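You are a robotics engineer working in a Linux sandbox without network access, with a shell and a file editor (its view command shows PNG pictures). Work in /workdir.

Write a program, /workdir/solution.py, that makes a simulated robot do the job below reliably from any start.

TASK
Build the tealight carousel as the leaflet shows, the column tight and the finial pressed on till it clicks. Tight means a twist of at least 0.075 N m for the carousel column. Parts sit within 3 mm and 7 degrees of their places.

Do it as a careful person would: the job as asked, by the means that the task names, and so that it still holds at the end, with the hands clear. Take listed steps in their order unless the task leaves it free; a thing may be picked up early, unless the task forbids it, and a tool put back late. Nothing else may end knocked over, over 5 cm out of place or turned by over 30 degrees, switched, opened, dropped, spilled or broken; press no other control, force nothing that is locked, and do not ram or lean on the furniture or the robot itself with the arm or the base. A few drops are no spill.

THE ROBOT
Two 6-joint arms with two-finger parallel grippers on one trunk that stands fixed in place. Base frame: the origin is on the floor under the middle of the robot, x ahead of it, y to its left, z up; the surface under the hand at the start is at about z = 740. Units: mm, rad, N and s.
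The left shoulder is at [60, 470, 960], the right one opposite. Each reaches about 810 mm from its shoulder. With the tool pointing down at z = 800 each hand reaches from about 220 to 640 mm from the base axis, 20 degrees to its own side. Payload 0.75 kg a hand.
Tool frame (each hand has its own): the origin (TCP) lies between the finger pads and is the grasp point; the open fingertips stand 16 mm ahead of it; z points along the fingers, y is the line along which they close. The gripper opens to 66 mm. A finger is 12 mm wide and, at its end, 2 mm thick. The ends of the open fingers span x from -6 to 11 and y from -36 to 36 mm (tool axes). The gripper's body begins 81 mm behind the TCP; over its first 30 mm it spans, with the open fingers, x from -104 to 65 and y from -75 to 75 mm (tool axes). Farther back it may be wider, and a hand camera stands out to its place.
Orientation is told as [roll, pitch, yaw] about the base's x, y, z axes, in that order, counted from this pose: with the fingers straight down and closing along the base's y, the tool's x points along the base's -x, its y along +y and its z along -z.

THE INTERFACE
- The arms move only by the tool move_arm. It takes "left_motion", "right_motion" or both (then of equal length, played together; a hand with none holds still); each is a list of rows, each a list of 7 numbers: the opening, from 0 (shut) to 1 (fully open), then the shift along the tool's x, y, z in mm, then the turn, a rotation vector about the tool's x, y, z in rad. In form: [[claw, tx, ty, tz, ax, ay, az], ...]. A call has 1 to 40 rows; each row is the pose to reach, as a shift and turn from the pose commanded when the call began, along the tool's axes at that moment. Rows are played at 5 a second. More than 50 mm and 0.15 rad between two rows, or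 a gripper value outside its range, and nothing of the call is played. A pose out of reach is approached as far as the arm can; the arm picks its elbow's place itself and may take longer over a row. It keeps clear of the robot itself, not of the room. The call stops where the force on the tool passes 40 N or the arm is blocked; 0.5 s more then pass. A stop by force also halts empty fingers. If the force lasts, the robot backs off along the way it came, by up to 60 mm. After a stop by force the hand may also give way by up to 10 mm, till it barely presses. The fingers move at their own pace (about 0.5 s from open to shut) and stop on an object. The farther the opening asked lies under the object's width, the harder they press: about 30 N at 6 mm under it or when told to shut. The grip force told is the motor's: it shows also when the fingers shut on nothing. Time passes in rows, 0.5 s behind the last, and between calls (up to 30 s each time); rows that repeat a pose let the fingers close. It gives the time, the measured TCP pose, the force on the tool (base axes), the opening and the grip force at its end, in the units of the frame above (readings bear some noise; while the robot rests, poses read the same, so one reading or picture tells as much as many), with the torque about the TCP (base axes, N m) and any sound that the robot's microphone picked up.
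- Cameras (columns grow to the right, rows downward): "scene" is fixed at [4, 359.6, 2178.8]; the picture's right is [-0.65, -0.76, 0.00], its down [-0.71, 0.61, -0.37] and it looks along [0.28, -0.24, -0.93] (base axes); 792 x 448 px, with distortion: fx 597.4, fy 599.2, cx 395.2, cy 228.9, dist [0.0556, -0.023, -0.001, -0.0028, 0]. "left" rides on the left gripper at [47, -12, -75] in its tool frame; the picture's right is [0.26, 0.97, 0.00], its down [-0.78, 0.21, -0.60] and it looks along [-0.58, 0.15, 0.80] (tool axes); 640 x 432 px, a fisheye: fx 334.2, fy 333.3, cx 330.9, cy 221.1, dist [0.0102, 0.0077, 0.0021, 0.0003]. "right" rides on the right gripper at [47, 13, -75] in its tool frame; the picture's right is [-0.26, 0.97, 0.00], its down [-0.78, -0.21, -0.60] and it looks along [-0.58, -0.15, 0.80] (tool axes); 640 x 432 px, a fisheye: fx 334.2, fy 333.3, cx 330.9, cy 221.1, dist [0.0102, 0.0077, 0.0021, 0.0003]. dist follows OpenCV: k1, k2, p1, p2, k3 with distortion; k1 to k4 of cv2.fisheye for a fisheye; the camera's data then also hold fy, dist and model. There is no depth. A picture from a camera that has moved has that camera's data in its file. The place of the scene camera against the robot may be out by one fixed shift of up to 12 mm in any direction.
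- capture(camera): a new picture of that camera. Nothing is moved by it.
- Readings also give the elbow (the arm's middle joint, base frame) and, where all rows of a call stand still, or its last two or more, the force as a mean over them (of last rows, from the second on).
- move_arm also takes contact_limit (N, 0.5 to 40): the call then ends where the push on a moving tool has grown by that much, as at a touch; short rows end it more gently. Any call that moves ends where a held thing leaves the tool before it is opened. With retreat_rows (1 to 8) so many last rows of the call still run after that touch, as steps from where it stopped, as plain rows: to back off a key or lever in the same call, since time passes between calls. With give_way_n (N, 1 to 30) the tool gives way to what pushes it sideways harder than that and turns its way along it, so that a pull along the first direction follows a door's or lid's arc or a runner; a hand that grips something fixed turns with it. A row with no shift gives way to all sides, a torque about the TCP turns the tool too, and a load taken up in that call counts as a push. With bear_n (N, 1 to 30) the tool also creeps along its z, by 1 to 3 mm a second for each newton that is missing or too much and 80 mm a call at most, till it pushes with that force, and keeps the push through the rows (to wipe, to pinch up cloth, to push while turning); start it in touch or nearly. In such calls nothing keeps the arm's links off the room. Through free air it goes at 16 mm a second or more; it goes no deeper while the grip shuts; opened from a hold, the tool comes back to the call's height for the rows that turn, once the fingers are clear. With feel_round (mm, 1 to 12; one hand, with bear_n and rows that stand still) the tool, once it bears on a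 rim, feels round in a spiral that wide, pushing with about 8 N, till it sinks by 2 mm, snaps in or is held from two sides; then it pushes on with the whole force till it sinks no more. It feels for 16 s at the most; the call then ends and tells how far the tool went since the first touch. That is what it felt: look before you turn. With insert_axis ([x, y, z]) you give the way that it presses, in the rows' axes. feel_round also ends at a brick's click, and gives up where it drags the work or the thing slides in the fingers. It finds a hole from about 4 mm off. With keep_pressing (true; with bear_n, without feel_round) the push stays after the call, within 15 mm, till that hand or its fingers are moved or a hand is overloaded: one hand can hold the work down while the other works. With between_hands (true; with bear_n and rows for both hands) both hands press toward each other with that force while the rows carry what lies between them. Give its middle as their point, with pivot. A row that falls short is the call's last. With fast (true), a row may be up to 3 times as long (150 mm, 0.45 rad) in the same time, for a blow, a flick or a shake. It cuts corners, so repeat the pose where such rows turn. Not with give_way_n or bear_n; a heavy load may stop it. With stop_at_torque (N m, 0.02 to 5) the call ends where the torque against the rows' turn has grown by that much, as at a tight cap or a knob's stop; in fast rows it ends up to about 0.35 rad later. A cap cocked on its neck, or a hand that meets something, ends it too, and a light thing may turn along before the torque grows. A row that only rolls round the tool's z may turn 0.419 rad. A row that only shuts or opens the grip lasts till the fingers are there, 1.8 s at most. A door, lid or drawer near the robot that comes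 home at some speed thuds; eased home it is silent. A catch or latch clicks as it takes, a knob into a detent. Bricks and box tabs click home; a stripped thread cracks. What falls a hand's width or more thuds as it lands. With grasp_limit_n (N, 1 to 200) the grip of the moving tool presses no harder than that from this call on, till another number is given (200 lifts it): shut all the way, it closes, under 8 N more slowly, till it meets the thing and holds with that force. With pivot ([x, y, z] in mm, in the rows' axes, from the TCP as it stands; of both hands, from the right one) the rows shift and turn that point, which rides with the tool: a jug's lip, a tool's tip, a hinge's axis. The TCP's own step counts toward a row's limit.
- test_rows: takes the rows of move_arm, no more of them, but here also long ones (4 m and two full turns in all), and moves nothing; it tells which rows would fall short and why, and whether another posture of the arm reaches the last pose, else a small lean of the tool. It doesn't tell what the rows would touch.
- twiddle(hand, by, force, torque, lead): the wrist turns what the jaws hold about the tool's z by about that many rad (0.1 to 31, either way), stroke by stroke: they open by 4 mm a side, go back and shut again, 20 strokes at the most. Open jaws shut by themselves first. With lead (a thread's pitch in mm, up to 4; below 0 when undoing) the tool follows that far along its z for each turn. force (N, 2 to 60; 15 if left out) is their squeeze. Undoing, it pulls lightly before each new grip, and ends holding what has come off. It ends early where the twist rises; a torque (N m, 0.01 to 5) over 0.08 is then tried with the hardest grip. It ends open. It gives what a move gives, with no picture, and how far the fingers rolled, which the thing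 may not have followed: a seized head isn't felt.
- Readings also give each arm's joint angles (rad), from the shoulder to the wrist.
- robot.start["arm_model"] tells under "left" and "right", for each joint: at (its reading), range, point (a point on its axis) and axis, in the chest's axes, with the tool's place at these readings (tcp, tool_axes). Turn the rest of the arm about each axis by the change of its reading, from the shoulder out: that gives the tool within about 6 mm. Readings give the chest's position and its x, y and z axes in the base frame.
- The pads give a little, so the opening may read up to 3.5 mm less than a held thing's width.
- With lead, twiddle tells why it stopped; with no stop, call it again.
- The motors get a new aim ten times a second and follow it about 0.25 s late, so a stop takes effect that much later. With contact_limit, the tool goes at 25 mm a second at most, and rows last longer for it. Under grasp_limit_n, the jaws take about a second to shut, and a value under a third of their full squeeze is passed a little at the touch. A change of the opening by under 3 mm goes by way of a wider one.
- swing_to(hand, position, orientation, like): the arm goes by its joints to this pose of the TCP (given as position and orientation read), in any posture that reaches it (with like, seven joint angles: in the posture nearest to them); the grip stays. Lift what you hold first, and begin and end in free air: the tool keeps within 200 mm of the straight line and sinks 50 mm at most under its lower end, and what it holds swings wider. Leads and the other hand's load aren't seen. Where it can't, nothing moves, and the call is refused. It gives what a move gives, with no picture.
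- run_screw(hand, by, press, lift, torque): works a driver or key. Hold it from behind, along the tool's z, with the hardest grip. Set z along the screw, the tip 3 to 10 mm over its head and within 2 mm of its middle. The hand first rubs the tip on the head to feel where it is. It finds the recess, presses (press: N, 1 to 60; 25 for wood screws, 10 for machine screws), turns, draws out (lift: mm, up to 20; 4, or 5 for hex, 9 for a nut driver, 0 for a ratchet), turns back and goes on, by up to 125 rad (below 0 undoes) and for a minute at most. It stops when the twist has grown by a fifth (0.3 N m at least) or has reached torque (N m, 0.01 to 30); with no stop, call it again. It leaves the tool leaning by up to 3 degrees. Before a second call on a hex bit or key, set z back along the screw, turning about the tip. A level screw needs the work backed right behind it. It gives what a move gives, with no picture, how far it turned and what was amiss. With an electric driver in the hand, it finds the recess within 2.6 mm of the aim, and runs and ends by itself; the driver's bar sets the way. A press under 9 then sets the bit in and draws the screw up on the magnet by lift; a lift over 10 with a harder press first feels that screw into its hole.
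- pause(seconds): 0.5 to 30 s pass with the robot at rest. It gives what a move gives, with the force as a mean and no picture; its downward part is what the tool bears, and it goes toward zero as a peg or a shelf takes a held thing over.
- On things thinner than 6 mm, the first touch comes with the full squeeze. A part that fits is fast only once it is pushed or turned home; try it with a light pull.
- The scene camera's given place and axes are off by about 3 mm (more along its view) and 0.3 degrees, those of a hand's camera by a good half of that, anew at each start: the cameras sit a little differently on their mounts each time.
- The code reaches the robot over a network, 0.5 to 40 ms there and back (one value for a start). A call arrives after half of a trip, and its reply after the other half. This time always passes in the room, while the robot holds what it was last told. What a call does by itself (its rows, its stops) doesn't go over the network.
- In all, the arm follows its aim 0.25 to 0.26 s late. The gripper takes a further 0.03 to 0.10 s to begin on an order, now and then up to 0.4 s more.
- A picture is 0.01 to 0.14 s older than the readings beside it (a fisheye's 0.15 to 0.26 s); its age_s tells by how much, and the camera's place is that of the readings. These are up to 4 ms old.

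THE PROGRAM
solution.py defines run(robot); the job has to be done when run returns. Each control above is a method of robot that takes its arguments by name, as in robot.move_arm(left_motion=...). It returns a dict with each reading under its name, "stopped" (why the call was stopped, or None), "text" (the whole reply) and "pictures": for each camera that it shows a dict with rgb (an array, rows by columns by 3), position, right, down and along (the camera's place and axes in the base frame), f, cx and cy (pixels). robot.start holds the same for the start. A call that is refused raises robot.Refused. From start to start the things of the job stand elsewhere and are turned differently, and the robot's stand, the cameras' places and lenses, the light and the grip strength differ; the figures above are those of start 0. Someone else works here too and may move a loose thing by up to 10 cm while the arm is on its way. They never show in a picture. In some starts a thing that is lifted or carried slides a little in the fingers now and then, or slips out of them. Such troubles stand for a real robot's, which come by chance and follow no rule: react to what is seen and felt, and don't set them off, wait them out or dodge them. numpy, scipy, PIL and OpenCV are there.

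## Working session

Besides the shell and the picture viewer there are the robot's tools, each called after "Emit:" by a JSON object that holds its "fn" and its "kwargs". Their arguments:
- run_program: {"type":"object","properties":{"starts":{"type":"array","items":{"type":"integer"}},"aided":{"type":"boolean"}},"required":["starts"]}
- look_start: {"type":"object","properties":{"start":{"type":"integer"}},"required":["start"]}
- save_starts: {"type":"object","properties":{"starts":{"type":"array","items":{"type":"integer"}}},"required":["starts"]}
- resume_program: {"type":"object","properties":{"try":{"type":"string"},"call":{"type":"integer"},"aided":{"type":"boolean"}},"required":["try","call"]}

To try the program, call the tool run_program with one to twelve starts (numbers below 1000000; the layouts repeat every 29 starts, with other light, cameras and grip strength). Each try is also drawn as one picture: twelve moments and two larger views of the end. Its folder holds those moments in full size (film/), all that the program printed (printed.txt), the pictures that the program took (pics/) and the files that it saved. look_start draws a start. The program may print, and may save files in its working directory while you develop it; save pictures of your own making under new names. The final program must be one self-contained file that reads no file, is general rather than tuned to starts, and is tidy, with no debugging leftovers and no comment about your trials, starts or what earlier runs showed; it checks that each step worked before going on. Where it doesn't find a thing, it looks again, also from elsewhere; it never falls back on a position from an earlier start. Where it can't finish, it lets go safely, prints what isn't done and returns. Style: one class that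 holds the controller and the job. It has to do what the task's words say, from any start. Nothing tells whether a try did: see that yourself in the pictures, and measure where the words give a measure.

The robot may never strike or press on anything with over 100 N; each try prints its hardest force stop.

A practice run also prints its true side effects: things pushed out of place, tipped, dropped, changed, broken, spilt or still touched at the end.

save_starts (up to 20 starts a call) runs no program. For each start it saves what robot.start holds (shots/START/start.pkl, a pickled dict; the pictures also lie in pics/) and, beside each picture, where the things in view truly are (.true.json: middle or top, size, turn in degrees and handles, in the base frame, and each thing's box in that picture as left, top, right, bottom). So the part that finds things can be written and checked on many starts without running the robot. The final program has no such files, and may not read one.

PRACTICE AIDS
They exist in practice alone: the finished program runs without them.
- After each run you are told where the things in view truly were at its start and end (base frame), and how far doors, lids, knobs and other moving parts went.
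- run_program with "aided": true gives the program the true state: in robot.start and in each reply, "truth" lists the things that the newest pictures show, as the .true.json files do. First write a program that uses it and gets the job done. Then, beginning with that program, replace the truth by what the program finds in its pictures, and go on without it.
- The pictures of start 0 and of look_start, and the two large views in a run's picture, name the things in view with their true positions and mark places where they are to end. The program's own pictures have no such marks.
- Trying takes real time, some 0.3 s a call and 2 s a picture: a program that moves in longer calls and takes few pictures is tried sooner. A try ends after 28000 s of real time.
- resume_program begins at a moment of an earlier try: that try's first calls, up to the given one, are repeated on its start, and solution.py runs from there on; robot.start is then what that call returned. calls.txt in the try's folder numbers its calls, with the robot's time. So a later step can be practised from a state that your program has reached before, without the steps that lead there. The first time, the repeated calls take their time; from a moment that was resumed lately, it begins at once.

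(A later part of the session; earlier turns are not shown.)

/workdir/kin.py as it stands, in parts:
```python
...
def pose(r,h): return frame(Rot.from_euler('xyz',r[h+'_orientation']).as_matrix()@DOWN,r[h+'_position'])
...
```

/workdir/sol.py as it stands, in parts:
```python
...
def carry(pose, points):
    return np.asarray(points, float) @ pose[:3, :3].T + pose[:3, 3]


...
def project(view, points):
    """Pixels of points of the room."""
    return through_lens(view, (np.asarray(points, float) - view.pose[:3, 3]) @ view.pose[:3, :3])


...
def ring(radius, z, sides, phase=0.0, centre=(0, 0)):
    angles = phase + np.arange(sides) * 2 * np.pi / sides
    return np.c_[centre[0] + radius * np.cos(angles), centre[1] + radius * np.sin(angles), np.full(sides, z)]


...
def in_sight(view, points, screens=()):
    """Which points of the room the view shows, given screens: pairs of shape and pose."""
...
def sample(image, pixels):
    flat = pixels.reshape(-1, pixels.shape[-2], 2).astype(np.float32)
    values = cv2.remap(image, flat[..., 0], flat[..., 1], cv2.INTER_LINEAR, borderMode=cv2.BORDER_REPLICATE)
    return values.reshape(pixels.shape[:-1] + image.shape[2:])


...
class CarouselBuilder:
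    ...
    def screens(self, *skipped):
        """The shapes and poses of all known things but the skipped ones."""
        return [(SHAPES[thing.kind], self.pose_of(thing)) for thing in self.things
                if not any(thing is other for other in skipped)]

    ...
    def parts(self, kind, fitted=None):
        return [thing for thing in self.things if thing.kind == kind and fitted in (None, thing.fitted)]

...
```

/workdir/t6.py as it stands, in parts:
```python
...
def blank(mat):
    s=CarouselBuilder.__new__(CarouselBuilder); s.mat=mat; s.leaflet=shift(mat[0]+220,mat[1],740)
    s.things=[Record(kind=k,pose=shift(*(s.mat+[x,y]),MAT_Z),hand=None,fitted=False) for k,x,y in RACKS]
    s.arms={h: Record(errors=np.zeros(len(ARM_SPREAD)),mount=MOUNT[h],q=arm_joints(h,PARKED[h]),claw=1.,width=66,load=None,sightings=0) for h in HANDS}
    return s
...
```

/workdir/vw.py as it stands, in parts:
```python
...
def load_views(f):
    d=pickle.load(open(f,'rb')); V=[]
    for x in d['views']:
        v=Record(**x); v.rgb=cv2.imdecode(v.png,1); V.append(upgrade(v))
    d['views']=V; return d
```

```bash
cd /workdir && for d in runs/038_*; do echo == $d; grep "TROUBLE\|SIDE\|INSPECT\|screw\|stopped\|heard" $d/log.txt | cut -c1-220; done
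```

```text
== runs/038_start68
315/494s   screw 0.19000000000000003 q6 -2.07 [-6.2 10.1  1. ]
   !! 737 move_arm {'heard': 'snap'}
750/1157s INSPECT te:t74,n176,z-1.7,r4 te:t71,n116,z-1.8,r2 te:t78,n121,z-0.5,r2 te:t62,n59,z-1.7,r5 de:t76,n260,z-0.2,r1 hu:t88,n263,z-0.2,r1 tu:t76,n93,z-0.5,r1 tu:t50,n23,z-0.4,r0 tu:t77,n90,z0.3,r1 co:t0,n0,z0.0,r0 f
== runs/038_start70
46/121s TROUBLE Trouble('the tealight is no longer there')
321/502s   screw 0.32999999999999996 q6 -1.89 [-1.6 -2.8  3.3]
696/1047s TROUBLE Trouble('the vane does not go in')
763/1148s TROUBLE Trouble('the vane does not go in')
787/1195s TROUBLE Trouble('the vane cannot be fitted as it is held')
851/1286s TROUBLE Trouble('the vane does not go in')
917/1376s TROUBLE Trouble('the vane does not go in')
   !! 1053 move_arm {'heard': 'snap'}
1066/1632s INSPECT te:t54,n29,z-0.5,r1 te:t56,n88,z2.8,r8 te:t34,n31,z0.0,r0 de:t75,n281,z0.0,r1 hu:t84,n332,z-0.0,r1 tu:t56,n25,z-0.4,r2 tu:t76,n90,z-0.2,r1 tu:t62,n30,z-0.1,r2 co:t0,n0,z0.0,r0 fi:t46,n152,z0.9,r2 va:t7
== runs/038_start71
320/472s   screw 0.24 q6 -1.65 [-0.3  1.1  3.5]
   !! 772 move_arm {'heard': 'snap'}
784/1168s INSPECT te:t77,n166,z-0.0,r5 te:t75,n120,z-1.4,r4 te:t83,n37,z-1.8,r5 de:t76,n282,z-0.3,r0 hu:t87,n287,z-0.4,r0 tu:t39,n18,z0.3,r1 tu:t76,n105,z0.2,r1 tu:t68,n84,z0.6,r0 co:t0,n0,z0.0,r0 fi:t72,n160,z0.9,r2 va:
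== runs/038_start72
366/574s   screw 0.17 q6 -1.35 [-5.2 -9.  -0.4]
684/1001s TROUBLE Trouble('the vane does not go in')
848/1280s TROUBLE Trouble('the vane is no longer there')
   !! 988 move_arm {'heard': 'snap'}
1002/1577s INSPECT te:t77,n107,z0.2,r3 te:t43,n14,z-0.2,r0 te:t66,n141,z0.3,r2 hu:t89,n265,z-0.4,r1 tu:t77,n82,z-0.3,r0 tu:t78,n98,z0.5,r1 tu:t28,n26,z-0.8,r1 co:t0,n0,z0.0,r0 va:t70,n516,z0.5,r3 va:t68,n549,z0.1,r3 te:t
== runs/038_start73
67/170s TROUBLE Trouble('the base is no longer there')
314/509s   screw 0.37 q6 2.48 [-5.1  5.9  0.4]
634/980s TROUBLE Trouble('the vane is not fully in')
   !! 810 move_arm {'heard': 'snap'}
824/1290s INSPECT te:t76,n159,z-0.7,r3 te:t82,n107,z-2.2,r4 te:t66,n213,z1.2,r4 te:t75,n105,z-2.1,r4 de:t71,n300,z-0.4,r0 hu:t86,n296,z-0.0,r1 tu:t67,n41,z-0.2,r1 tu:t44,n24,z0.4,r0 tu:t59,n50,z-1.5,r1 co:t0,n0,z0.0,r0 f
== runs/038_start74
355/568s   screw 0.33999999999999997 q6 -1.76 [-2.1  3.7  1.7]
   !! 827 move_arm {'stopped': 'stopped in row 1 (right hand): the force on the tool passed its limit at 40 N (the readings are from after the stop); the commanded pose is now the measured one', 'stops so far': '1, the h
   !! 897 move_arm {'heard': 'snap', 'stops so far': '1, the hardest at 40 N'}
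911/1425s INSPECT te:t77,n133,z-1.3,r4 te:t77,n101,z-1.7,r5 de:t80,n218,z-0.1,r0 hu:t90,n264,z-0.0,r1 tu:t72,n66,z0.2,r1 tu:t71,n56,z0.4,r1 tu:t65,n49,z0.2,r0 co:t0,n0,z0.0,r0 fi:t76,n162,z0.9,r1 va:t88,n516,z0.6,r3 va:t
```

```bash
cd /workdir && cat lg.sh; sh lg.sh '038_start70' 640 920 | cut -c1-200
```

```text
# usage: lg.sh RUNGLOB [from-call] [to-call]
for d in /workdir/runs/$1; do echo "== $d"; grep -v "settle\|  at \|see base  \|see deck  \|see hub  \|  grip  " $d/log.txt | awk -v a=${2:-0} -v b=${3:-99999} '{split($1,x,"/"); if (x[1]+0>0) c=x[1]+0; if (c>=a && c<=b) print}' | cut -c1-${W:-220}; done
== /workdir/runs/038_start70
641/977s   see vane  [-0.4  0.3 -0.4  0.7  0.3 -0.5] t0.77 a0.84 s0.73 n186 [o152]
696/1047s TROUBLE Trouble('the vane does not go in')
696/1047s  lay down
706/1072s  find vane 2 0.85 [499. 312. 761.] [-32.  12.  30.] [o178]
706/1072s MARK m19 ['vane'] try 1
706/1072s PICK vane left lean 24 w7 cost 9.3 open 21 [499. 312. 761.] roll -32 
709/1080s   see vane  [ 0.1  0.   0.  -0.6 -0.1  0.1] t0.78 a0.84 s0.77 n184 [o179]
763/1148s TROUBLE Trouble('the vane does not go in')
763/1148s  lay down
773/1173s  find vane 2 0.90 [517. 297. 760.] [-33.  11.  61.] [o205]
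773/1173s MARK m20 ['vane'] try 2
773/1173s PICK vane left lean 12 w7 cost 11.3 open 21 [517. 297. 760.] roll -33 
776/1183s   see vane  [ 0.3  0.1  0.1 -0.3  0.4 -0.1] t0.75 a0.79 s0.74 n183 [o206]
787/1195s TROUBLE Trouble('the vane cannot be fitted as it is held')
787/1195s  lay down
797/1214s  find vane 2 0.86 [499. 311. 761.] [-32.  12.  30.] [o208]
797/1214s MARK m21 ['vane'] try 3
797/1214s PICK vane left lean 24 w7 cost 12.7 open 21 [499. 311. 761.] roll -32 
799/1219s   see vane  [ 0.  -0.  -0.2 -0.3 -0.1  0.1] t0.77 a0.82 s0.76 n180 [o209]
851/1286s TROUBLE Trouble('the vane does not go in')
851/1286s  lay down
860/1303s  find vane 2 0.91 [468. 300. 761.] [-31.  12.  59.] [o235]
860/1303s MARK m22 ['vane'] try 4
860/1303s PICK vane left lean 0 w7 cost 9.4 open 21 [468. 300. 761.] roll -31 
862/1308s   see vane  [ 0.1 -0.1 -0.2 -0.6 -1.5  0.2] t0.79 a0.78 s0.85 n197 [o236]
917/1376s TROUBLE Trouble('the vane does not go in')
917/1376s  lay down
```

```bash
cd /workdir && sh lg.sh '038_start74' 800 850 | cut -c1-250; grep "^82[0-9]" runs/038_start74/play.txt | cut -c1-200
```

```text
== /workdir/runs/038_start74
813/1253s   pressed left -0.0 17.1(0.6;-1) 15.0(0.9;-1) 11.9(0.6;-1) 8.5(1.0;-3) 0.5(1.7;-1) 0.5(1.4;1) 0.3(0.4;2) 0.2(0.3;3) 0.1(0.3;4) -0.0(0.2;6)
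817/1257s   turned hub -3
817/1257s   SEAT vane [-0.   0.2  0.3 -2.3  0.6 -0.1] t0.76 a0.78 s0.80 n122 [o188]
817/1257s MARK m20 ['vane'] try 0
817/1257s PICK vane right lean -180 w12 cost 19.8 open 26 [ 286. -233.  753.] roll -39 relay
820/1281s   see vane  [-0.3  0.3 -0.3 -0.6  0.6  0.3] t0.84 a0.96 s0.77 n211 [o189]
   !! 827 move_arm {'stopped': 'stopped in row 1 (right hand): the force on the tool passed its limit at 40 N (the readings are from after the stop); the commanded pose is now the measured one', 'stops so far': '1, the h
   !! 828 move_arm {'stops so far': '1, the hardest at 40 N'}
829/1291s  lay down
   !! 830 move_arm {'stops so far': '1, the hardest at 40 N'}
   !! 831 move_arm {'stops so far': '1, the hardest at 40 N'}
   !! 832 move_arm {'stops so far': '1, the hardest at 40 N'}
   !! 833 move_arm {'stops so far': '1, the hardest at 40 N'}
   !! 834 move_arm {'stops so far': '1, the hardest at 40 N'}
   !! 835 move_arm {'stops so far': '1, the hardest at 40 N'}
   !! 836 move_arm {'stops so far': '1, the hardest at 40 N'}
   !! 838 move_arm {'stops so far': '1, the hardest at 40 N'}
   !! 839 move_arm {'stops so far': '1, the hardest at 40 N'}
840/1313s  find vane 2 0.84 [ 456. -331.  761.] [-31.  11.  29.] [o191]
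840/1313s MARK m21 ['vane'] try 1
840/1313s PICK vane right lean -12 w7 cost 6.3 open 21 [ 456. -331.  761.] roll -31 
   !! 841 move_arm {'stops so far': '1, the hardest at 40 N'}
   !! 842 move_arm {'stops so far': '1, the hardest at 40 N'}
843/1322s   see vane  [ 0.4 -0.3  0.2 -0.5  0.1  0.1] t0.79 a0.88 s0.74 n172 [o192]
   !! 844 move_arm {'stops so far': '1, the hardest at 40 N'}
   !! 845 move_arm {'stops so far': '1, the hardest at 40 N'}
   !! 846 move_arm {'stops so far': '1, the hardest at 40 N'}
   !! 847 move_arm {'stops so far': '1, the hardest at 40 N'}
   !! 848 move_arm {'stops so far': '1, the hardest at 40 N'}
   !! 849 move_arm {'stops so far': '1, the hardest at 40 N'}
   !! 850 move_arm {'stops so far': '1, the hardest at 40 N'}
   !! 851 move_arm {'stops so far': '1, the hardest at 40 N'}
   !! 852 move_arm {'stops so far': '1, the hardest at 40 N'}
   !! 853 move_arm {'stops so far': '1, the hardest at 40 N'}
   !! 855 move_arm {'stops so far': '1, the hardest at 40 N'}
   !! 857 move_arm {'stops so far': '1, the hardest at 40 N'}
   !! 858 move_arm {'stops so far': '1, the hardest at 40 N'}
   !! 859 move_arm {'stops so far': '1, the hardest at 40 N'}
   !! 861 move_arm {'stops so far': '1, the hardest at 40 N'}
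   !! 862 move_arm {'stops so far': '1, the hardest at 40 N'}
   !! 863 move_arm {'stops so far': '1, the hardest at 40 N'}
   !! 864 move_arm {'stops so far': '1, the hardest at 40 N'}
   !! 865 move_arm {'stops so far': '1, the hardest at 40 N'}
   !! 866 move_arm {'stops so far': '1, the hardest at 40 N'}
   !! 867 move_arm {'stops so far': '1, the hardest at 40 N'}
   !! 868 move_arm {'stops so far': '1, the hardest at 40 N'}
   !! 869 move_arm {'stops so far': '1, the hardest at 40 N'}
   !! 870 move_arm {'stops so far': '1, the hardest at 40 N'}
821 r 1 4 0.6960 0.3139 2.1485 0.1226 0.7872 1.9134 0.0006 -0.0106 -0.0067 0.0003 -0.0053 -0.0013 301.1 -254.6 797.0 -0.2 -0.5 -0.3 25.9
822 r 1 3 0.6945 0.3288 2.1478 0.1342 0.7803 1.9049 0.0015 -0.0050 -0.0073 -0.0059 -0.0035 0.0017 300.1 -254.1 792.5 -1.9 -1.3 1.7 25.9
823 r 1 2 0.6949 0.3348 2.1466 0.1342 0.7810 1.9031 -0.0004 -0.0056 -0.0068 -0.0035 -0.0052 -0.0010 299.5 -254.4 790.8 -4.0 -2.0 2.2 25.9
824 r 1 6 0.6954 0.3858 2.1444 0.1464 0.7474 1.8873 -0.0005 -0.0044 -0.0058 0.0013 -0.0048 -0.0025 297.9 -254.4 774.5 -1.8 -0.4 2.0 25.9
825 r 1 3 0.6950 0.3972 2.1431 0.1481 0.7435 1.8920 0.0004 -0.0030 -0.0064 0.0045 -0.0067 -0.0123 297.3 -254.9 771.1 -1.5 -1.8 2.0 25.9
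826 r 1 2 0.6952 0.4018 2.1423 0.1579 0.7401 1.8766 -0.0002 -0.0039 -0.0068 -0.0031 -0.0033 0.0015 296.8 -253.7 769.8 -1.8 -0.8 0.7 25.9
828 r 1 5 0.6977 0.3162 2.1343 0.1415 0.8309 1.9038 -0.0031 -0.0090 -0.0072 0.0010 -0.0038 -0.0023 296.5 -252.8 800.5 0.9 0.3 -0.9 6.2
```

```bash
cd /workdir && awk '{split($1,x,"/"); c=x[1]+0; if (c>=636 && c<=700) print}' runs/038_start70/log.txt | cut -c1-170; sh lg.sh '038_start70' 917 1000 | cut -c1-200
```

```text
638/969s   see base  [ 0.2  0.3  0.   0.  -0.  -0. ] t0.82 a0.77 s0.96 n88 [o148]
638/969s   see deck  [ 0.  0.  0. -0. -0. -0.] t0.75 a0.94 s0.66 n81 [o149]
638/969s   see hub  [-0.   0.1  0.   0.  -0.   0.1] t0.71 a0.59 s0.93 n92 [o150]
638/969s   turned hub 60
638/969s   SEAT vane [-0.2 -0.5 -0.6  2.7 -3.  -1. ] t0.86 a0.96 s0.80 n169 [o151]
638/969s MARK m18 ['vane'] try 0
638/969s PICK vane left lean 12 w7 cost 5.8 open 21 [376. 425. 753.] roll -32 
641/977s   see vane  [-0.4  0.3 -0.4  0.7  0.3 -0.5] t0.77 a0.84 s0.73 n186 [o152]
646/983s    settle 4 -2.8 0.4 turn [ 0.1  0.4 -0. ] trim [-0.3 -0.9]
649/986s    settle 3 0.3 0.4 turn [0.2 0.7 0. ] trim [-0.1 -0.4]
649/986s   at [-0.   0.6  0.  -0.2 -0.7 -0. ]
652/989s   grip  [-0.  -0.1 -0.3  0.5  0.   0.1] t0.60 a0.81 s0.51 n52 w5.8 4 [o153]
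654/998s   grip  [-0.3 -0.  -0.1  0.  -0.9 -0. ] t0.53 a0.64 s0.51 n51 w5.8 8 [o154]
654/998s   see base  [ 0.2 -0.2 -0.   0.  -0.   0. ] t0.92 a0.95 s0.97 n97 [o155]
654/998s   see hub  [-0.1 -0.  -0.   0.  -0.   0.4] t0.83 a0.79 s0.96 n92 [o156]
659/1005s    settle 4 7.2 5.3 turn [ 0.9 -1.2  0.1] trim [-0.7 -2.8]
660/1005s   grip  [ 0.3  0.  -0.1 -0.2  1.9 -0. ] t0.52 a0.61 s0.50 n53 w5.8 8 [o157]
660/1005s   see base  [-0. -0. -0.  0. -0.  0.] t0.93 a0.97 s0.97 n90 [o158]
660/1005s   see hub  [ 0.   0.   0.  -0.   0.  -0.2] t0.88 a0.89 s0.96 n87 [o159]
665/1012s    settle 4 8.3 3.3 turn [1.  0.6 0.1] trim [-0.3  2.1]
666/1012s   grip  [-0.   0.1  0.  -0.2  0.4  0.1] t0.57 a0.74 s0.51 n52 w5.8 8 [o160]
666/1012s   see base  [ 0.1 -0.1 -0.   0.  -0.   0. ] t0.92 a0.95 s0.96 n95 [o161]
666/1012s   see hub  [ 0.   0.   0.  -0.   0.  -0.1] t0.88 a0.88 s0.96 n89 [o162]
671/1019s    settle 4 7.4 4.5 turn [ 0.8 -0.2  0.3] trim [0.4 5.3]
672/1019s   grip  [-0.1 -0.1  0.1 -0.   0.2 -0.1] t0.56 a0.72 s0.51 n51 w5.8 8 [o163]
672/1019s   see base  [ 0.  -0.1 -0.   0.  -0.   0. ] t0.92 a0.97 s0.95 n90 [o164]
672/1019s   see hub  [-0.  -0.   0.  -0.   0.  -0.1] t0.85 a0.82 s0.96 n86 [o165]
677/1026s    settle 4 7.0 4.0 turn [ 0.3 -0.1  0.5] trim [1.4 8.1]
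678/1026s   grip  [ 0.1  0.  -0.1 -0.1  0.   0. ] t0.59 a0.78 s0.51 n51 w5.8 8 [o166]
678/1026s   see base  [-0.1  0.  -0.   0.  -0.   0. ] t0.91 a0.95 s0.95 n92 [o167]
678/1026s   see hub  [-0.  -0.1 -0.  -0.  -0.  -0.1] t0.88 a0.87 s0.96 n85 [o168]
683/1033s    settle 4 7.3 3.9 turn [ 0.1 -0.1  0.4] trim [1.2 9.5]
684/1033s   grip  [-0.1 -0.   0.  -0.1  0.1 -0. ] t0.59 a0.80 s0.51 n51 w5.8 8 [o169]
684/1033s   see base  [ 0.  -0.1 -0.   0.  -0.   0. ] t0.91 a0.93 s0.96 n94 [o170]
684/1033s   see hub  [-0.  -0.  -0.  -0.  -0.  -0.1] t0.85 a0.83 s0.96 n83 [o171]
689/1040s    settle 4 7.2 3.3 turn [0.2 0.3 0.1] trim [2.3 7.4]
690/1040s   grip  [ 0.1  0.1 -0.  -0.  -0.3  0.1] t0.57 a0.75 s0.50 n53 w5.8 8 [o172]
690/1040s   see base  [ 0.  0. -0.  0. -0.  0.] t0.92 a0.95 s0.97 n97 [o173]
690/1040s   see hub  [-0.  -0.1 -0.  -0.  -0.  -0.1] t0.84 a0.81 s0.96 n84 [o174]
695/1047s    settle 4 7.3 4.1 turn [ 0.5 -0.2  0.3] trim [1.6 8.1]
696/1047s   grip  [ 0.  -0.   0.1 -0.  -0.2 -0. ] t0.59 a0.80 s0.50 n53 w5.8 8 [o175]
696/1047s   see base  [-0.   0.1 -0.   0.  -0.   0. ] t0.92 a0.95 s0.97 n93 [o176]
696/1047s   see hub  [-0.  -0.   0.  -0.  -0.  -0.2] t0.87 a0.86 s0.96 n83 [o177]
696/1047s TROUBLE Trouble('the vane does not go in')
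696/1047s  lay down
== /workdir/runs/038_start70
917/1376s TROUBLE Trouble('the vane does not go in')
917/1376s  lay down
928/1403s  find vane 2 0.85 [515. 311. 761.] [-32.  11.  28.] [o262]
928/1403s MARK m23 ['vane'] try 5
928/1403s PICK vane left lean 12 w7 cost 12.6 open 21 [515. 311. 761.] roll -32 
931/1411s   see vane  [ 0.1  0.1  0.1 -0.5  0.1 -0. ] t0.77 a0.80 s0.77 n187 [o263]
945/1431s   turned hub -61
964/1451s   pressed left -0.5 16.6(0.8;-5) 15.9(1.9;-5) 12.7(0.2;-4) 11.1(0.5;-6) 10.4(0.4;-6) 4.1(0.4;-4) 0.0(1.1;-3) 0.3(0.5;-1) 0.0(0.4;-1) -0.1(0.2;1) -0.0(0.4;1) -0.4(0.1;4) -0.5(0.1;6)
968/1455s   SEAT vane [ 0.4  0.3 -0.6 -2.2 -0.2  0.1] t0.83 a0.92 s0.79 n137 [o277]
968/1455s MARK m24 ['vane'] try 0
968/1455s PICK vane right lean -180 w13 cost 19.2 open 27 [ 524. -265.  753.] roll -86 relay
972/1487s   see vane  [ 0.3 -0.1  0.1  1.  -1.7  0.2] t0.84 a0.90 s0.81 n235 [o278]
985/1501s  lay down
996/1525s  find vane 2 0.84 [ 449. -313.  761.] [-32.  11.   3.] [o280]
996/1525s MARK m25 ['vane'] try 1
996/1525s PICK vane right lean -12 w7 cost 6.7 open 21 [ 449. -313.  761.] roll -32 
998/1530s   see vane  [ 0.3 -0.4  0.1  0.2  0.4 -0. ] t0.76 a0.79 s0.77 n174 [o281]
```

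```bash
cd /workdir && awk '$1>=650 && $1<=684' runs/038_start70/play.txt | cut -c1-200; awk '$1>=930 && $1<=966' runs/038_start70/play.txt | cut -c1-200
```

```text
651 l 1 5 0.1722 0.5105 2.0034 -0.6115 1.1039 0.3769 0.0004 -0.0174 -0.0020 -0.0080 0.0004 0.0027 391.8 440.2 793.4 -1.0 -0.2 -0.2 5.8
653 l 1 20 -0.9395 0.6327 1.0766 -0.0671 1.2403 -2.6785 0.0002 -0.0224 -0.0083 -0.0012 -0.0066 -0.0010 385.6 31.4 930.8 -2.2 2.1 -0.8 5.8
655 l 1 4 -0.9349 0.6159 1.1309 -0.0827 1.1725 -2.6608 -0.0033 -0.0107 -0.0154 0.0004 0.0066 0.0004 386.0 30.6 924.6 3.2 -1.9 2.9 5.8
656 l 1 3 -0.9332 0.6211 1.1222 -0.0876 1.1828 -2.6497 -0.0017 -0.0035 -0.0020 -0.0035 -0.0095 -0.0054 385.9 30.6 924.3 -4.6 6.6 3.1 5.8
657 l 1 3 -0.9301 0.6286 1.1097 -0.0944 1.1901 -2.6485 -0.0031 0.0007 0.0018 -0.0017 -0.0090 -0.0049 387.1 29.7 924.2 -5.2 8.5 6.9 5.8
658 l 1 3 -0.9261 0.6335 1.1027 -0.1023 1.1948 -2.6380 -0.0040 0.0073 -0.0038 -0.0014 -0.0015 -0.0124 388.1 29.6 923.7 -4.8 8.1 8.1 5.8
659 l 1 3 -0.9212 0.6433 1.0864 -0.1115 1.2062 -2.6393 -0.0049 0.0085 0.0056 -0.0021 -0.0046 -0.0065 389.8 28.9 923.5 -2.7 6.2 11.9 5.8
661 l 1 4 -0.9372 0.6515 1.0623 -0.0681 1.2399 -2.6451 -0.0017 -0.0175 -0.0023 -0.0006 -0.0036 0.0032 387.8 29.6 925.2 -0.7 0.6 1.6 5.8
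662 l 1 3 -0.9367 0.6537 1.0597 -0.0731 1.2368 -2.6313 -0.0006 -0.0006 -0.0081 -0.0002 0.0047 -0.0086 388.0 28.3 925.0 -3.8 4.7 4.9 5.8
663 l 1 3 -0.9359 0.6567 1.0554 -0.0736 1.2395 -2.6354 -0.0008 0.0087 -0.0065 -0.0008 0.0062 -0.0042 388.5 28.1 924.6 -4.4 6.7 7.2 5.8
664 l 1 3 -0.9345 0.6622 1.0464 -0.0752 1.2440 -2.6357 -0.0014 0.0151 -0.0017 -0.0011 0.0077 -0.0032 389.5 27.5 924.4 -4.5 7.2 11.6 5.8
665 l 1 3 -0.9369 0.6474 1.0718 -0.0697 1.2247 -2.6373 -0.0023 -0.0142 -0.0139 0.0019 0.0145 -0.0051 388.3 28.8 924.9 2.6 -4.0 3.2 5.8
667 l 1 3 -0.9378 0.6522 1.0618 -0.0661 1.2382 -2.6326 -0.0027 -0.0140 -0.0112 0.0028 0.0073 -0.0016 388.2 29.5 924.8 3.6 -4.3 3.1 5.8
668 l 1 3 -0.9373 0.6508 1.0660 -0.0698 1.2323 -2.6240 -0.0005 0.0024 -0.0149 -0.0010 0.0139 -0.0062 388.0 29.0 924.4 -2.5 3.4 4.7 5.8
669 l 1 3 -0.9367 0.6512 1.0661 -0.0725 1.2321 -2.6215 -0.0007 0.0135 -0.0108 0.0004 0.0123 -0.0078 387.9 28.9 924.3 -2.0 2.5 8.7 5.8
670 l 1 3 -0.9354 0.6564 1.0574 -0.0741 1.2377 -2.6238 -0.0013 0.0195 -0.0020 0.0006 0.0082 -0.0045 388.7 28.5 924.1 -3.7 5.4 12.3 5.8
671 l 1 3 -0.9339 0.6689 1.0342 -0.0767 1.2567 -2.6212 -0.0015 0.0179 0.0124 0.0003 -0.0012 -0.0061 389.7 27.6 924.1 -0.4 1.8 16.0 5.8
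673 l 1 4 -0.9415 0.6571 1.0517 -0.0586 1.2435 -2.6506 -0.0013 -0.0178 -0.0042 0.0002 0.0066 -0.0013 388.3 27.9 925.0 2.1 -1.9 3.0 5.8
674 l 1 3 -0.9411 0.6573 1.0509 -0.0627 1.2517 -2.6439 -0.0004 0.0010 -0.0100 0.0013 0.0091 -0.0066 387.0 28.7 925.0 -3.7 4.6 3.8 5.8
675 l 1 3 -0.9411 0.6630 1.0434 -0.0627 1.2535 -2.6440 0.0000 0.0071 -0.0032 0.0007 0.0092 -0.0063 387.7 27.7 924.2 0.4 0.9 9.2 5.8
676 l 1 3 -0.9414 0.6685 1.0335 -0.0624 1.2624 -2.6446 0.0003 0.0124 -0.0008 0.0008 0.0085 -0.0063 387.8 27.3 924.1 -2.3 4.6 10.1 5.8
677 l 1 3 -0.9408 0.6744 1.0229 -0.0631 1.2708 -2.6420 -0.0006 0.0169 -0.0001 0.0026 0.0105 -0.0102 388.3 26.9 924.0 -2.8 4.7 11.8 5.8
679 l 1 4 -0.9457 0.6523 1.0598 -0.0536 1.2390 -2.6817 -0.0008 -0.0177 -0.0030 0.0014 0.0036 -0.0016 386.5 27.9 925.3 3.1 -4.2 2.8 5.8
680 l 1 3 -0.9457 0.6557 1.0535 -0.0524 1.2491 -2.6810 0.0000 -0.0018 -0.0044 -0.0007 0.0081 -0.0017 386.3 28.5 925.1 -0.3 -0.9 4.4 5.8
681 l 1 3 -0.9451 0.6593 1.0478 -0.0545 1.2542 -2.6738 -0.0007 0.0066 -0.0051 0.0015 0.0097 -0.0098 386.4 28.3 924.8 -1.5 3.1 7.2 5.8
682 l 1 3 -0.9454 0.6638 1.0403 -0.0550 1.2596 -2.6711 0.0003 0.0138 -0.0032 0.0005 0.0106 -0.0121 386.5 27.7 924.6 -1.1 2.0 10.5 5.8
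683 l 1 3 -0.9451 0.6707 1.0289 -0.0545 1.2674 -2.6761 -0.0003 0.0181 0.0007 0.0009 0.0109 -0.0081 387.2 27.1 924.2 -2.8 5.8 13.2 5.8
930 l 1 26 -0.0254 0.7127 1.5169 -0.7391 1.1255 -0.0662 0.0036 -0.0161 -0.0108 -0.0084 0.0010 0.0007 529.9 355.8 808.9 -3.6 -0.3 0.1 20.2
932 l 1 4 -0.0429 0.7469 1.5216 -0.7685 1.0940 -0.0531 -0.0002 -0.0193 -0.0124 -0.0068 0.0007 0.0057 528.2 345.8 792.7 -1.4 0.0 0.0 20.2
933 l 1 3 -0.0500 0.7488 1.5264 -0.7773 1.0813 -0.0399 -0.0017 -0.0056 -0.0072 -0.0052 0.0017 -0.0030 528.2 342.2 790.9 -1.5 0.6 2.0 20.2
934 l 1 2 -0.0518 0.7492 1.5268 -0.7782 1.0702 -0.0385 -0.0010 -0.0048 -0.0093 -0.0013 0.0047 -0.0070 529.8 341.9 789.9 0.9 0.4 1.0 20.2
935 l 1 2 -0.0514 0.7500 1.5293 -0.7728 1.0725 -0.0450 -0.0004 -0.0056 -0.0115 -0.0041 0.0016 -0.0021 528.0 342.7 788.6 -4.8 0.2 1.5 20.2
936 l 1 2 -0.0502 0.7507 1.5308 -0.7795 1.0694 -0.0371 -0.0012 -0.0062 -0.0104 -0.0031 0.0019 -0.0050 528.6 342.6 788.4 -3.5 1.0 2.1 20.2
937 l 1 6 -0.0719 0.7757 1.5344 -0.7989 1.0376 -0.0199 -0.0040 -0.0052 -0.0049 -0.0072 0.0018 -0.0091 526.8 332.3 775.8 -0.9 1.0 2.4 20.2
938 l 1 2 -0.0791 0.7847 1.5339 -0.8118 1.0242 -0.0136 -0.0016 -0.0083 -0.0086 -0.0021 0.0069 -0.0101 527.6 328.3 772.0 -0.8 0.4 1.6 20.2
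939 l 1 2 -0.0800 0.7871 1.5336 -0.8092 1.0255 -0.0187 0.0008 -0.0107 -0.0085 -0.0065 0.0035 -0.0037 526.7 328.2 770.8 -1.5 0.4 1.0 20.2
940 l 1 2 -0.0798 0.7867 1.5349 -0.8142 1.0248 -0.0154 -0.0001 -0.0103 -0.0102 -0.0049 0.0034 -0.0049 526.8 327.7 771.1 -5.7 0.1 1.6 20.2
942 l 1 5 -0.0803 0.7259 1.5366 -0.7922 1.0635 -0.0702 0.0000 -0.0215 -0.0055 -0.0053 -0.0003 0.0047 528.0 327.3 799.7 2.0 0.4 -0.7 5.8
944 l 1 15 -0.8808 0.8743 0.6307 -0.1766 1.5724 -1.8324 0.0067 -0.0138 -0.0158 -0.0008 -0.0024 -0.0039 407.5 22.0 932.1 -7.5 9.0 -1.6 5.8
946 l 1 3 -0.8764 0.8966 0.6022 -0.1808 1.5823 -1.8243 0.0042 -0.0224 -0.0126 -0.0022 0.0025 0.0027 410.2 21.1 928.2 3.3 -3.7 1.4 5.8
948 l 1 4 -0.8748 0.8905 0.6507 -0.1801 1.5417 -1.8170 0.0020 -0.0243 -0.0119 -0.0003 -0.0001 0.0017 410.7 22.0 916.8 -3.7 4.7 -1.7 5.8
949 l 1 2 -0.8747 0.8963 0.6409 -0.1734 1.5431 -1.8128 -0.0001 -0.0136 -0.0009 -0.0020 -0.0041 -0.0040 412.6 21.8 916.2 0.1 0.5 1.0 5.8
950 l 1 2 -0.8748 0.8988 0.6422 -0.1729 1.5413 -1.8084 0.0002 -0.0132 -0.0118 -0.0027 0.0045 -0.0095 412.6 21.8 914.4 3.3 -3.8 1.4 5.8
952 l 1 2 -0.8744 0.9064 0.6337 -0.1710 1.5513 -1.8170 -0.0005 -0.0166 -0.0022 -0.0043 -0.0077 -0.0026 412.6 22.8 912.3 -9.4 10.6 -0.8 5.8
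953 l 1 2 -0.8754 0.9123 0.6247 -0.1694 1.5484 -1.8186 0.0011 -0.0182 -0.0016 -0.0074 -0.0009 -0.0016 413.6 21.1 911.6 3.4 -3.4 1.1 5.8
954 l 1 2 -0.8751 0.9143 0.6319 -0.1717 1.5481 -1.8167 0.0008 -0.0159 -0.0088 -0.0034 0.0057 -0.0056 412.5 22.0 908.3 2.9 -4.2 2.2 5.8
955 l 1 2 -0.8754 0.9222 0.6219 -0.1705 1.5537 -1.8222 0.0010 -0.0195 0.0012 -0.0052 -0.0073 0.0012 412.8 21.8 906.7 -9.3 11.1 -2.6 5.8
956 l 1 2 -0.8754 0.9254 0.6183 -0.1734 1.5573 -1.8173 0.0010 -0.0184 0.0048 -0.0018 -0.0043 -0.0048 412.2 21.6 906.1 2.3 -2.6 1.5 5.8
957 l 1 4 -0.8752 0.9365 0.6178 -0.1735 1.5556 -1.8183 0.0009 -0.0158 0.0053 -0.0033 -0.0043 -0.0038 412.0 21.8 899.8 0.9 -0.8 2.2 5.8
958 l 1 3 -0.8714 0.9421 0.6216 -0.1785 1.5500 -1.8127 -0.0030 -0.0143 0.0015 0.0015 0.0019 -0.0094 413.1 22.4 895.6 7.2 -7.2 6.8 5.8
959 l 1 2 -0.8709 0.9429 0.6197 -0.1815 1.5504 -1.8124 -0.0034 -0.0108 0.0034 -0.0006 -0.0030 -0.0051 413.0 22.0 895.9 -1.5 2.2 3.7 5.8
960 l 1 2 -0.8702 0.9462 0.6144 -0.1822 1.5554 -1.8120 -0.0041 -0.0098 0.0087 -0.0029 -0.0077 -0.0051 413.1 22.3 895.6 -6.8 10.0 3.5 5.8
961 l 1 2 -0.8701 0.9482 0.6109 -0.1827 1.5589 -1.8121 -0.0043 -0.0075 0.0122 -0.0031 -0.0060 -0.0052 413.0 22.4 895.5 2.2 -0.6 7.3 5.8
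962 l 1 2 -0.8684 0.9526 0.6032 -0.1879 1.5665 -1.8148 -0.0060 -0.0077 0.0199 0.0016 -0.0101 -0.0032 412.8 22.6 895.4 -4.6 7.9 5.3 5.8
963 l 1 2 -0.8662 0.9511 0.6086 -0.1930 1.5624 -1.8147 -0.0082 -0.0018 0.0145 0.0014 0.0015 -0.0031 413.0 22.8 895.0 7.3 -6.8 12.5 5.8
964 l 1 2 -0.8633 0.9519 0.6085 -0.2003 1.5624 -1.8115 -0.0110 0.0016 0.0146 0.0037 -0.0028 -0.0036 413.3 22.9 894.8 -1.2 3.3 11.0 5.8
965 l 1 1 -0.8640 0.9536 0.6021 -0.2010 1.5695 -1.8151 0.0007 -0.0262 -0.0041 -0.0014 -0.0067 0.0036 412.7 22.8 895.8 -3.0 3.9 -1.8 5.8
```

```bash
cd /workdir && cat om.py st.py; awk '{split($1,x,"/"); c=x[1]+0; if (c>=600 && c<=638) print}' runs/038_start70/log.txt | cut -c1-170; python3 om.py 038_start70 143-156
```

```text
import sys,glob,cv2,numpy as np
d=glob.glob('/workdir/runs/'+sys.argv[1])[0]; idx=[]
for a in sys.argv[2:]: idx+=range(int(a.split('-')[0]),int(a.split('-')[-1])+1)
ims=[cv2.imread(d+'/o%03d.jpg'%i) for i in idx]; ims=[i for i in ims if i is not None]; c=min(5,len(ims))
while len(ims)%c: ims.append(0*ims[0])
cv2.imwrite('/workdir/v/a.png',np.vstack([np.hstack(ims[i:i+c]) for i in range(0,len(ims),c)]))
import sys; sys.path.insert(0,'/workdir')
from t6 import *
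def state(run,call):
    d=load_views(glob.glob('/workdir/runs/%s/v%04d.pkl'%(run,call))[0]); s=blank(d['mat']); s.things=d['things']; s.arms=d['arms']
    m=pickle.load(open(glob.glob('/workdir/runs/%s/m1.pkl'%run)[0],'rb')); s.leaflet=m['leaflet']; s.tight=True
    return s,d['views'][0]
_state=state
def state(run,call):
    s,v=_state(run,call); label_colours(v,s.mat,s.arms[v.hand].gain); return s,v
np.set_printoptions(precision=2,suppress=True,linewidth=170)
605/920s   pressed left 0.1 18.2(0.8;-0) 12.5(0.6;-4) 12.2(0.2;-2) 10.6(0.3;-2) 0.4(1.3;-2) 0.1(0.7;-1) 0.0(0.4;3) 0.1(0.6;5)
609/923s   see base  [ 0.1 -0.3 -0.   0.   0.  -0. ] t0.91 a0.98 s0.93 n82 [o136]
609/923s   see deck  [ 0.   0.  -0.   0.  -0.   0.2] t0.74 a0.74 s0.80 n96 [o137]
609/923s   see hub  [-0.1 -0.   0.  -0.  -0.   0.5] t0.79 a0.70 s0.94 n139 [o138]
609/923s   SEAT vane [-0.5  0.1 -1.  -2.6 -3.2  0.9] t0.81 a0.88 s0.80 n121 [o139]
609/923s MARK m17 ['vane'] try 0
609/923s PICK vane right lean 0 w7 cost 8.3 open 21 [ 369. -297.  766.] roll -1 
613/936s   see vane  [ 0.1 -0.1  0.   0.5 -0.8 -0.2] t0.84 a0.93 s0.81 n125 [o140]
616/940s    settle 2 0.1 0.6 turn [-0.1 -0.9  0.2] trim [ 0.1 -0.8]
618/943s    settle 2 -0.1 0.8 turn [ 0.6 -1.6  0.5] trim [ 1.1 -1.6]
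618/943s   at [-0.1 -0.4 -0.  -0.6  1.6 -0.5]
621/946s   grip  [-0.3 -0.  -0.5 -0.3 -1.  -0.2] t0.84 a0.94 s0.81 n100 w6.1 1 [o141]
624/954s   grip  [0.2 0.1 0.  0.  0.2 0.1] t0.81 a0.87 s0.82 n99 w6.1 1 [o142]
624/954s   see base  [-0.2  0.1  0.   0.   0.   0. ] t0.81 a0.79 s0.92 n75 [o143]
624/954s   see hub  [ 0.1  0.   0.   0.  -0.   0. ] t0.75 a0.78 s0.82 n61 [o144]
626/957s    settle 1 0.4 0.1 turn [-0.   0.1  0.3] trim [0.  0.1]
627/957s   grip  [ 0.   0.  -0.1 -0.   0.1  0. ] t0.80 a0.85 s0.81 n99 w6.1 1 [o145]
627/957s   see base  [-0.1 -0.1 -0.   0.  -0.   0. ] t0.79 a0.77 s0.89 n78 [o146]
627/957s   see hub  [ 0.1  0.1  0.  -0.  -0.   0.5] t0.71 a0.75 s0.77 n57 [o147]
634/965s   pressed left 0.2 18.1(0.5;-0) 14.8(0.7;-1) 10.3(0.7;-3) 4.9(1.3;1) 0.4(0.3;1) 0.1(0.2;3) 0.2(0.2;5)
638/969s   see base  [ 0.2  0.3  0.   0.  -0.  -0. ] t0.82 a0.77 s0.96 n88 [o148]
638/969s   see deck  [ 0.  0.  0. -0. -0. -0.] t0.75 a0.94 s0.66 n81 [o149]
638/969s   see hub  [-0.   0.1  0.   0.  -0.   0.1] t0.71 a0.59 s0.93 n92 [o150]
638/969s   turned hub 60
638/969s   SEAT vane [-0.2 -0.5 -0.6  2.7 -3.  -1. ] t0.86 a0.96 s0.80 n169 [o151]
638/969s MARK m18 ['vane'] try 0
638/969s PICK vane left lean 12 w7 cost 5.8 open 21 [376. 425. 753.] roll -32 
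```

View /workdir/v/a.png

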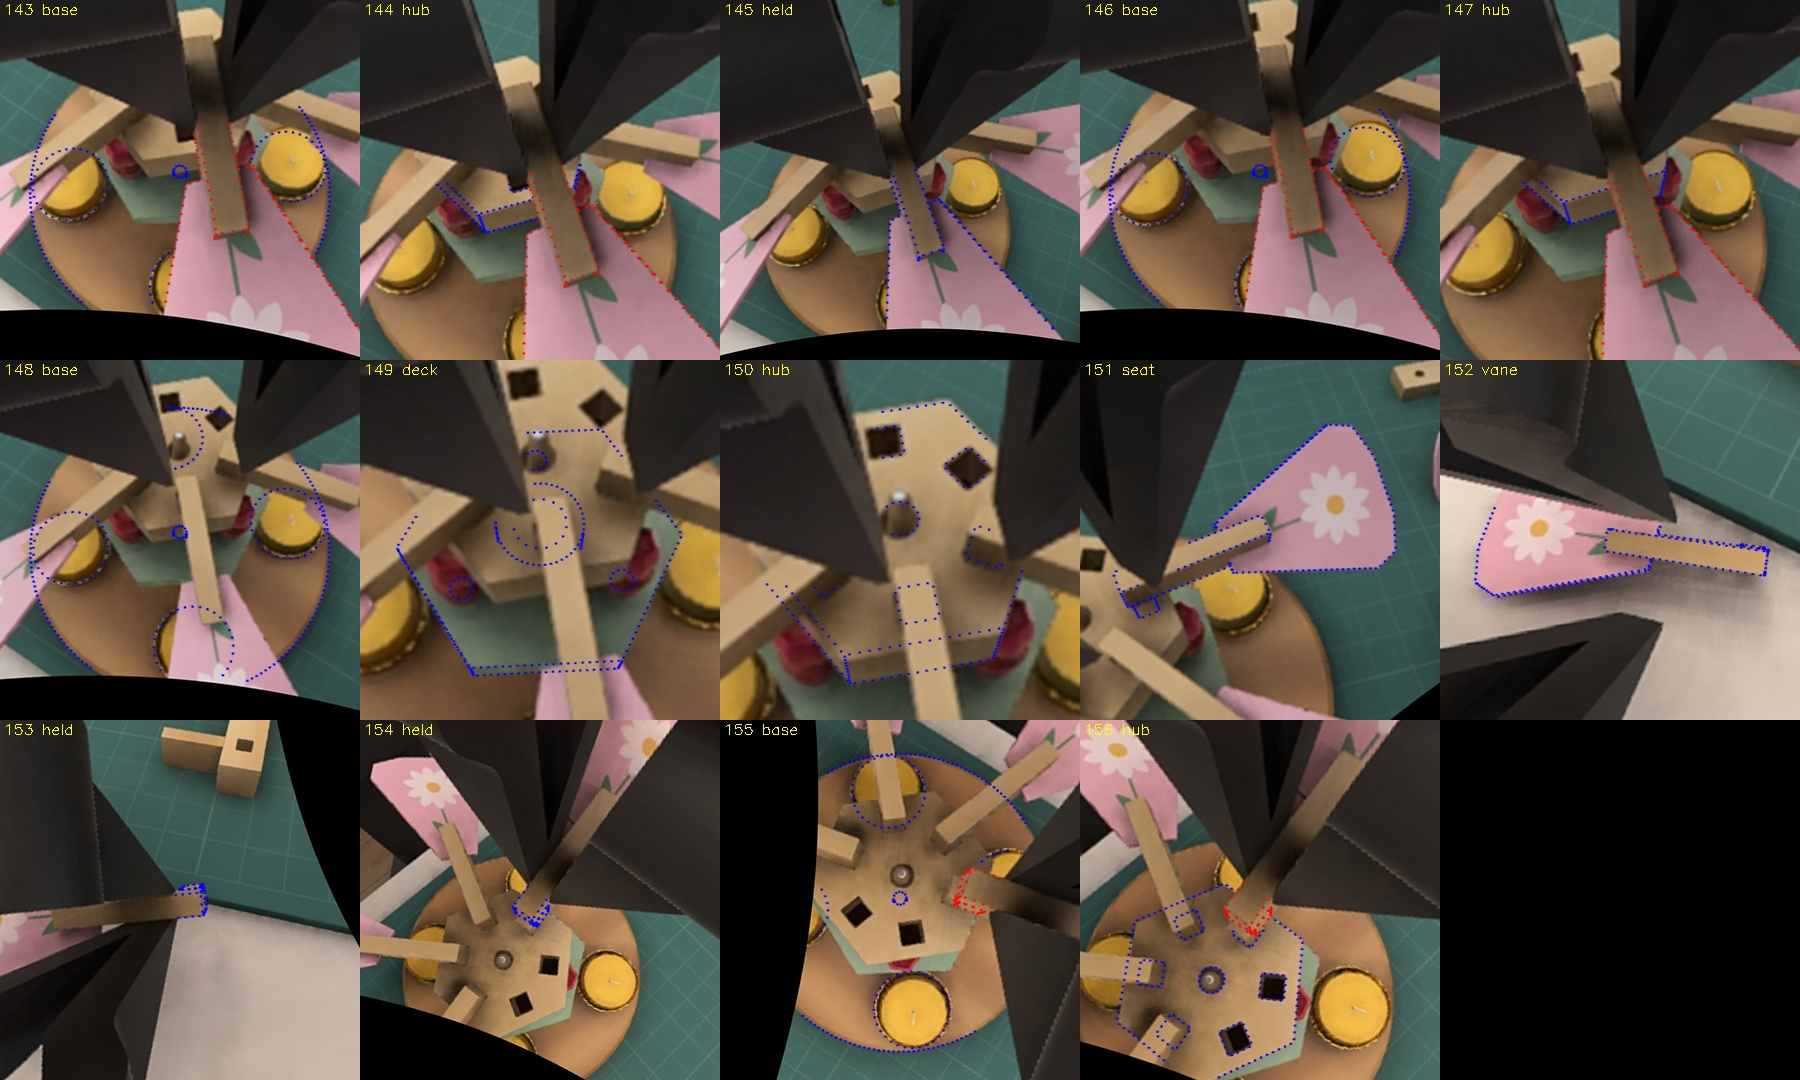

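```bash
cd /workdir && cat ed.py; cat t6.py | head -30; grep -h "turned" runs/03[4-8]*/log.txt | awk '{print $3,$4}' | sort | uniq -c | sort -k2,2 -k3,3n | tr '\n' ';'; ls runs | tail -30; du -sh runs; df -h . | tail -1
```

```text
def path(f): return '/workdir/src/'+f+('' if f.endswith('.py') else '.py')
def sub(f,a,b,n=1):
    f=path(f); s=open(f).read(); assert a in s,(f,a); open(f,'w').write(s.replace(a,b,n))
def cut(f,a,b,new):
    """replace from a up to (not including) b; b None = to the end"""
    f=path(f); s=open(f).read(); i=s.index(a); j=len(s) if b is None else s.index(b,i+1); open(f,'w').write(s[:i]+new+s[j:])
from vw import *
import time,sys,glob
NAMES={'beeswax tealight':'tealight','carousel base':'base','green deck':'deck','wooden tulip':'tulip','vane hub':'hub','card vane':'vane'}
import json
def truth(k): return json.load(open('shots/%d/pics/000_scene.true.json'%(int(k)%29)))['things']
def blank(mat):
    s=CarouselBuilder.__new__(CarouselBuilder); s.mat=mat; s.leaflet=shift(mat[0]+220,mat[1],740)
    s.things=[Record(kind=k,pose=shift(*(s.mat+[x,y]),MAT_Z),hand=None,fitted=False) for k,x,y in RACKS]
    s.arms={h: Record(errors=np.zeros(len(ARM_SPREAD)),mount=MOUNT[h],q=arm_joints(h,PARKED[h]),claw=1.,width=66,load=None,sightings=0) for h in HANDS}
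    return s
def detect(f):
    d=load_views(f); V=[v for v in d['views'] if v.on_grid] if 'arms' in d else [v for v in d['views'] if v.on_grid or getattr(v,'good',False)]; s=blank(d['mat']); g={h:np.ones(3,np.float32) for h in HANDS}
    for v in V: g[v.hand]=label_colours(v,s.mat,g[v.hand]); v.screens=hand_parts(v.hand,v.tool,v.width)[:2]
    t=time.time(); s.find_leaflet(V); s.take_stock(V); return s,V,d,s.missing(),time.time()-t
if __name__=='__main__':
  ims=[]
  for f in [g for k in sys.argv[2:] for g in sorted(glob.glob('runs/%s_start%s/survey.pkl'%(sys.argv[1],k)))[-1:]]:
    k=f.split('start')[1].split('/')[0]
    s,V,d,out,T=detect(f); tr=[(NAMES[t['name']],np.array(t['centre']),t) for t in truth(k) if t['name'] in NAMES]
    pickle.dump((s.mat,s.things,s.leaflet),open('v/stock%d.pkl'%(int(k)%29),'wb'))
    off=np.array([454 if s.mat[0]<479 else 504,np.round(s.mat[1]/50)*50])-s.mat; line=[]; b=s.parts('base'); off=np.array([t for n,t,_ in tr if n=='base'][0][:2])-b[0].pose[:2,3] if k=='18' else off
    for t in s.things[3:]:
        c=carry(t.pose,[41,0,3] if t.kind=='vane' else SHAPES[t.kind].middle)+[*off,0]; m=[(np.linalg.norm(c-p),i) for i,(n,p,_) in enumerate(tr) if n==t.kind]
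        e,i=min(m) if m else (0,None); tilt=np.degrees(np.arccos(min(t.pose[2,2],1))); dt=tilt-tr[i][2]['tilt'] if m else 0 if t.kind=='vane' else tilt
        if e>3 or abs(dt)>5 or t.trust<.6:
            line.append('%s%.0f'%(t.kind[:2],t.trust*100)+'(e%.0f t%.0f/%.0f a%.2f s%.2f)'%(e,tilt,tilt-dt,t.agreement,t.share))
            for v in s.views_of(V,carry(t.pose,SHAPES[t.kind].middle),2): im=overlay(v,SHAPES[t.kind],t.pose,n=190); cv2.putText(im,'%s %s'%(k,line[-1][:9]),(2,12),0,.4,(255,255,0)); ims.append(im)
    print(k,len(V),'L',(s.leaflet[:2,3]-s.mat).round(),'%.0f'%(turn_of(s.leaflet[:3,:3])[2]*57),'%.2f'%np.divide(*colour_scores(V,FIGURES,s.leaflet[None]))[0],[(t.pose[:2,3]-s.mat).round() for t in s.parts('column')],' '.join(line),out,'%.0fs'%T)
  if ims: tile(ims[:60],10,'v/f%s.png'%sys.argv[2])
      1 deck -123;      2 deck -120;      1 deck -119;      1 deck -9;      4 deck -7;      1 deck -6;      2 deck -4;      3 deck -3;      3 deck 3;      5 deck 4;      3 deck 5;      1 deck 6;      1 deck 9;      1 deck 15;      1 deck 116;      3 deck 120;      1 deck 121;      1 hub -72;      1 hub -70;      1 hub -61;      1 hub -60;      1 hub -59;      1 hub -34;      1 hub -20;      1 hub -10;      1 hub -6;      1 hub -4;      1 hub -3;      3 hub 3;      3 hub 4;      1 hub 5;      1 hub 6;      1 hub 7;      1 hub 8;      1 hub 10;      1 hub 12;      1 hub 38;      1 hub 53;      3 hub 60;031_start27
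031_start28
032_start1
032_start2
032_start4
032_start5
033_start30
033_start31
033_start33
033_start34
034_start33
035_start32
035_start36
035_start37
035_start40
035_start50
035_start62
036_start37
036_start40
036_start63
036_start64
036_start67
036_start68
037_start96
038_start68
038_start70
038_start71
038_start72
038_start73
038_start74
3.0G	runs
/dev/vda        252G  4.6G   77G   6% /
```

```bash
cd /workdir && cat > t17.py <<'E'
from st import *
import collections
H={'deck':DECK_HOLES,'hub':HUB_HOLES}
out=collections.defaultdict(list)
for f in sorted(glob.glob('runs/%s/v0*.pkl'%sys.argv[1])):
    run,call=f.split('/')[1],int(f[-8:-4])
    if call<330 or (run=='038_start70' and 638<call<946): continue
    d=load_views(f); s=blank(d['mat']); s.things=d['things']; s.arms=d['arms']; v=d['views'][0]
    for kind in H:
        for r in s.parts(kind,True):
            if np.linalg.norm(v.pose[:3,3]-r.pose[:3,3])>260: continue
            riders=s.riders(r); sc=s.screens(r,*riders)
            for c in carry(r.pose,H[kind]):
                occ=any(np.linalg.norm((x.pose[:3,3]-c)[:2])<9 for x in riders)
                P=c+np.vstack([ring(1.5,0,4),ring(6.5,0,8)]); ok=in_sight(v,P,sc)
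                if ok[:4].all() and ok[4:].sum()>=4:
                    b=sample(v.rgb.max(2).astype(np.float32),project(v,P)[None])[0]+5
                    out[kind,occ].append((b[:4].mean()/np.median(b[4:][ok[4:]]),run,call))
for k,x in out.items():
    a=np.array([y[0] for y in x]); print(k,len(a),np.percentile(a,[0,1,5,25,50,75,95,99,100]).round(2))
    if k[1]: print(sorted(x)[:6])
E
python3 t17.py '03[678]*'
```

```text
('deck', False) 122 [0.12 0.12 0.13 0.2  0.32 0.96 1.02 1.06 1.13]
('deck', True) 214 [0.42 0.51 0.75 0.89 0.99 1.05 1.27 1.51 1.64]
[(np.float32(0.42374822), '038_start71', 427), (np.float32(0.4283117), '036_start37', 420), (np.float32(0.5086891), '036_start37', 544), (np.float32(0.52713627), '036_start37', 531), (np.float32(0.6718224), '038_start74', 504), (np.float32(0.70929456), '038_start70', 624)]
('hub', False) 562 [0.09 0.1  0.12 0.17 0.22 0.3  1.   1.11 1.31]
('hub', True) 733 [0.19 0.48 0.61 0.78 0.94 1.15 1.49 1.73 2.  ]
[(np.float32(0.19270818), '038_start74', 743), (np.float32(0.20235096), '038_start74', 736), (np.float32(0.4409496), '036_start64', 597), (np.float32(0.44966015), '038_start73', 532), (np.float32(0.4546036), '038_start68', 659), (np.float32(0.4738136), '038_start71', 693)]
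```

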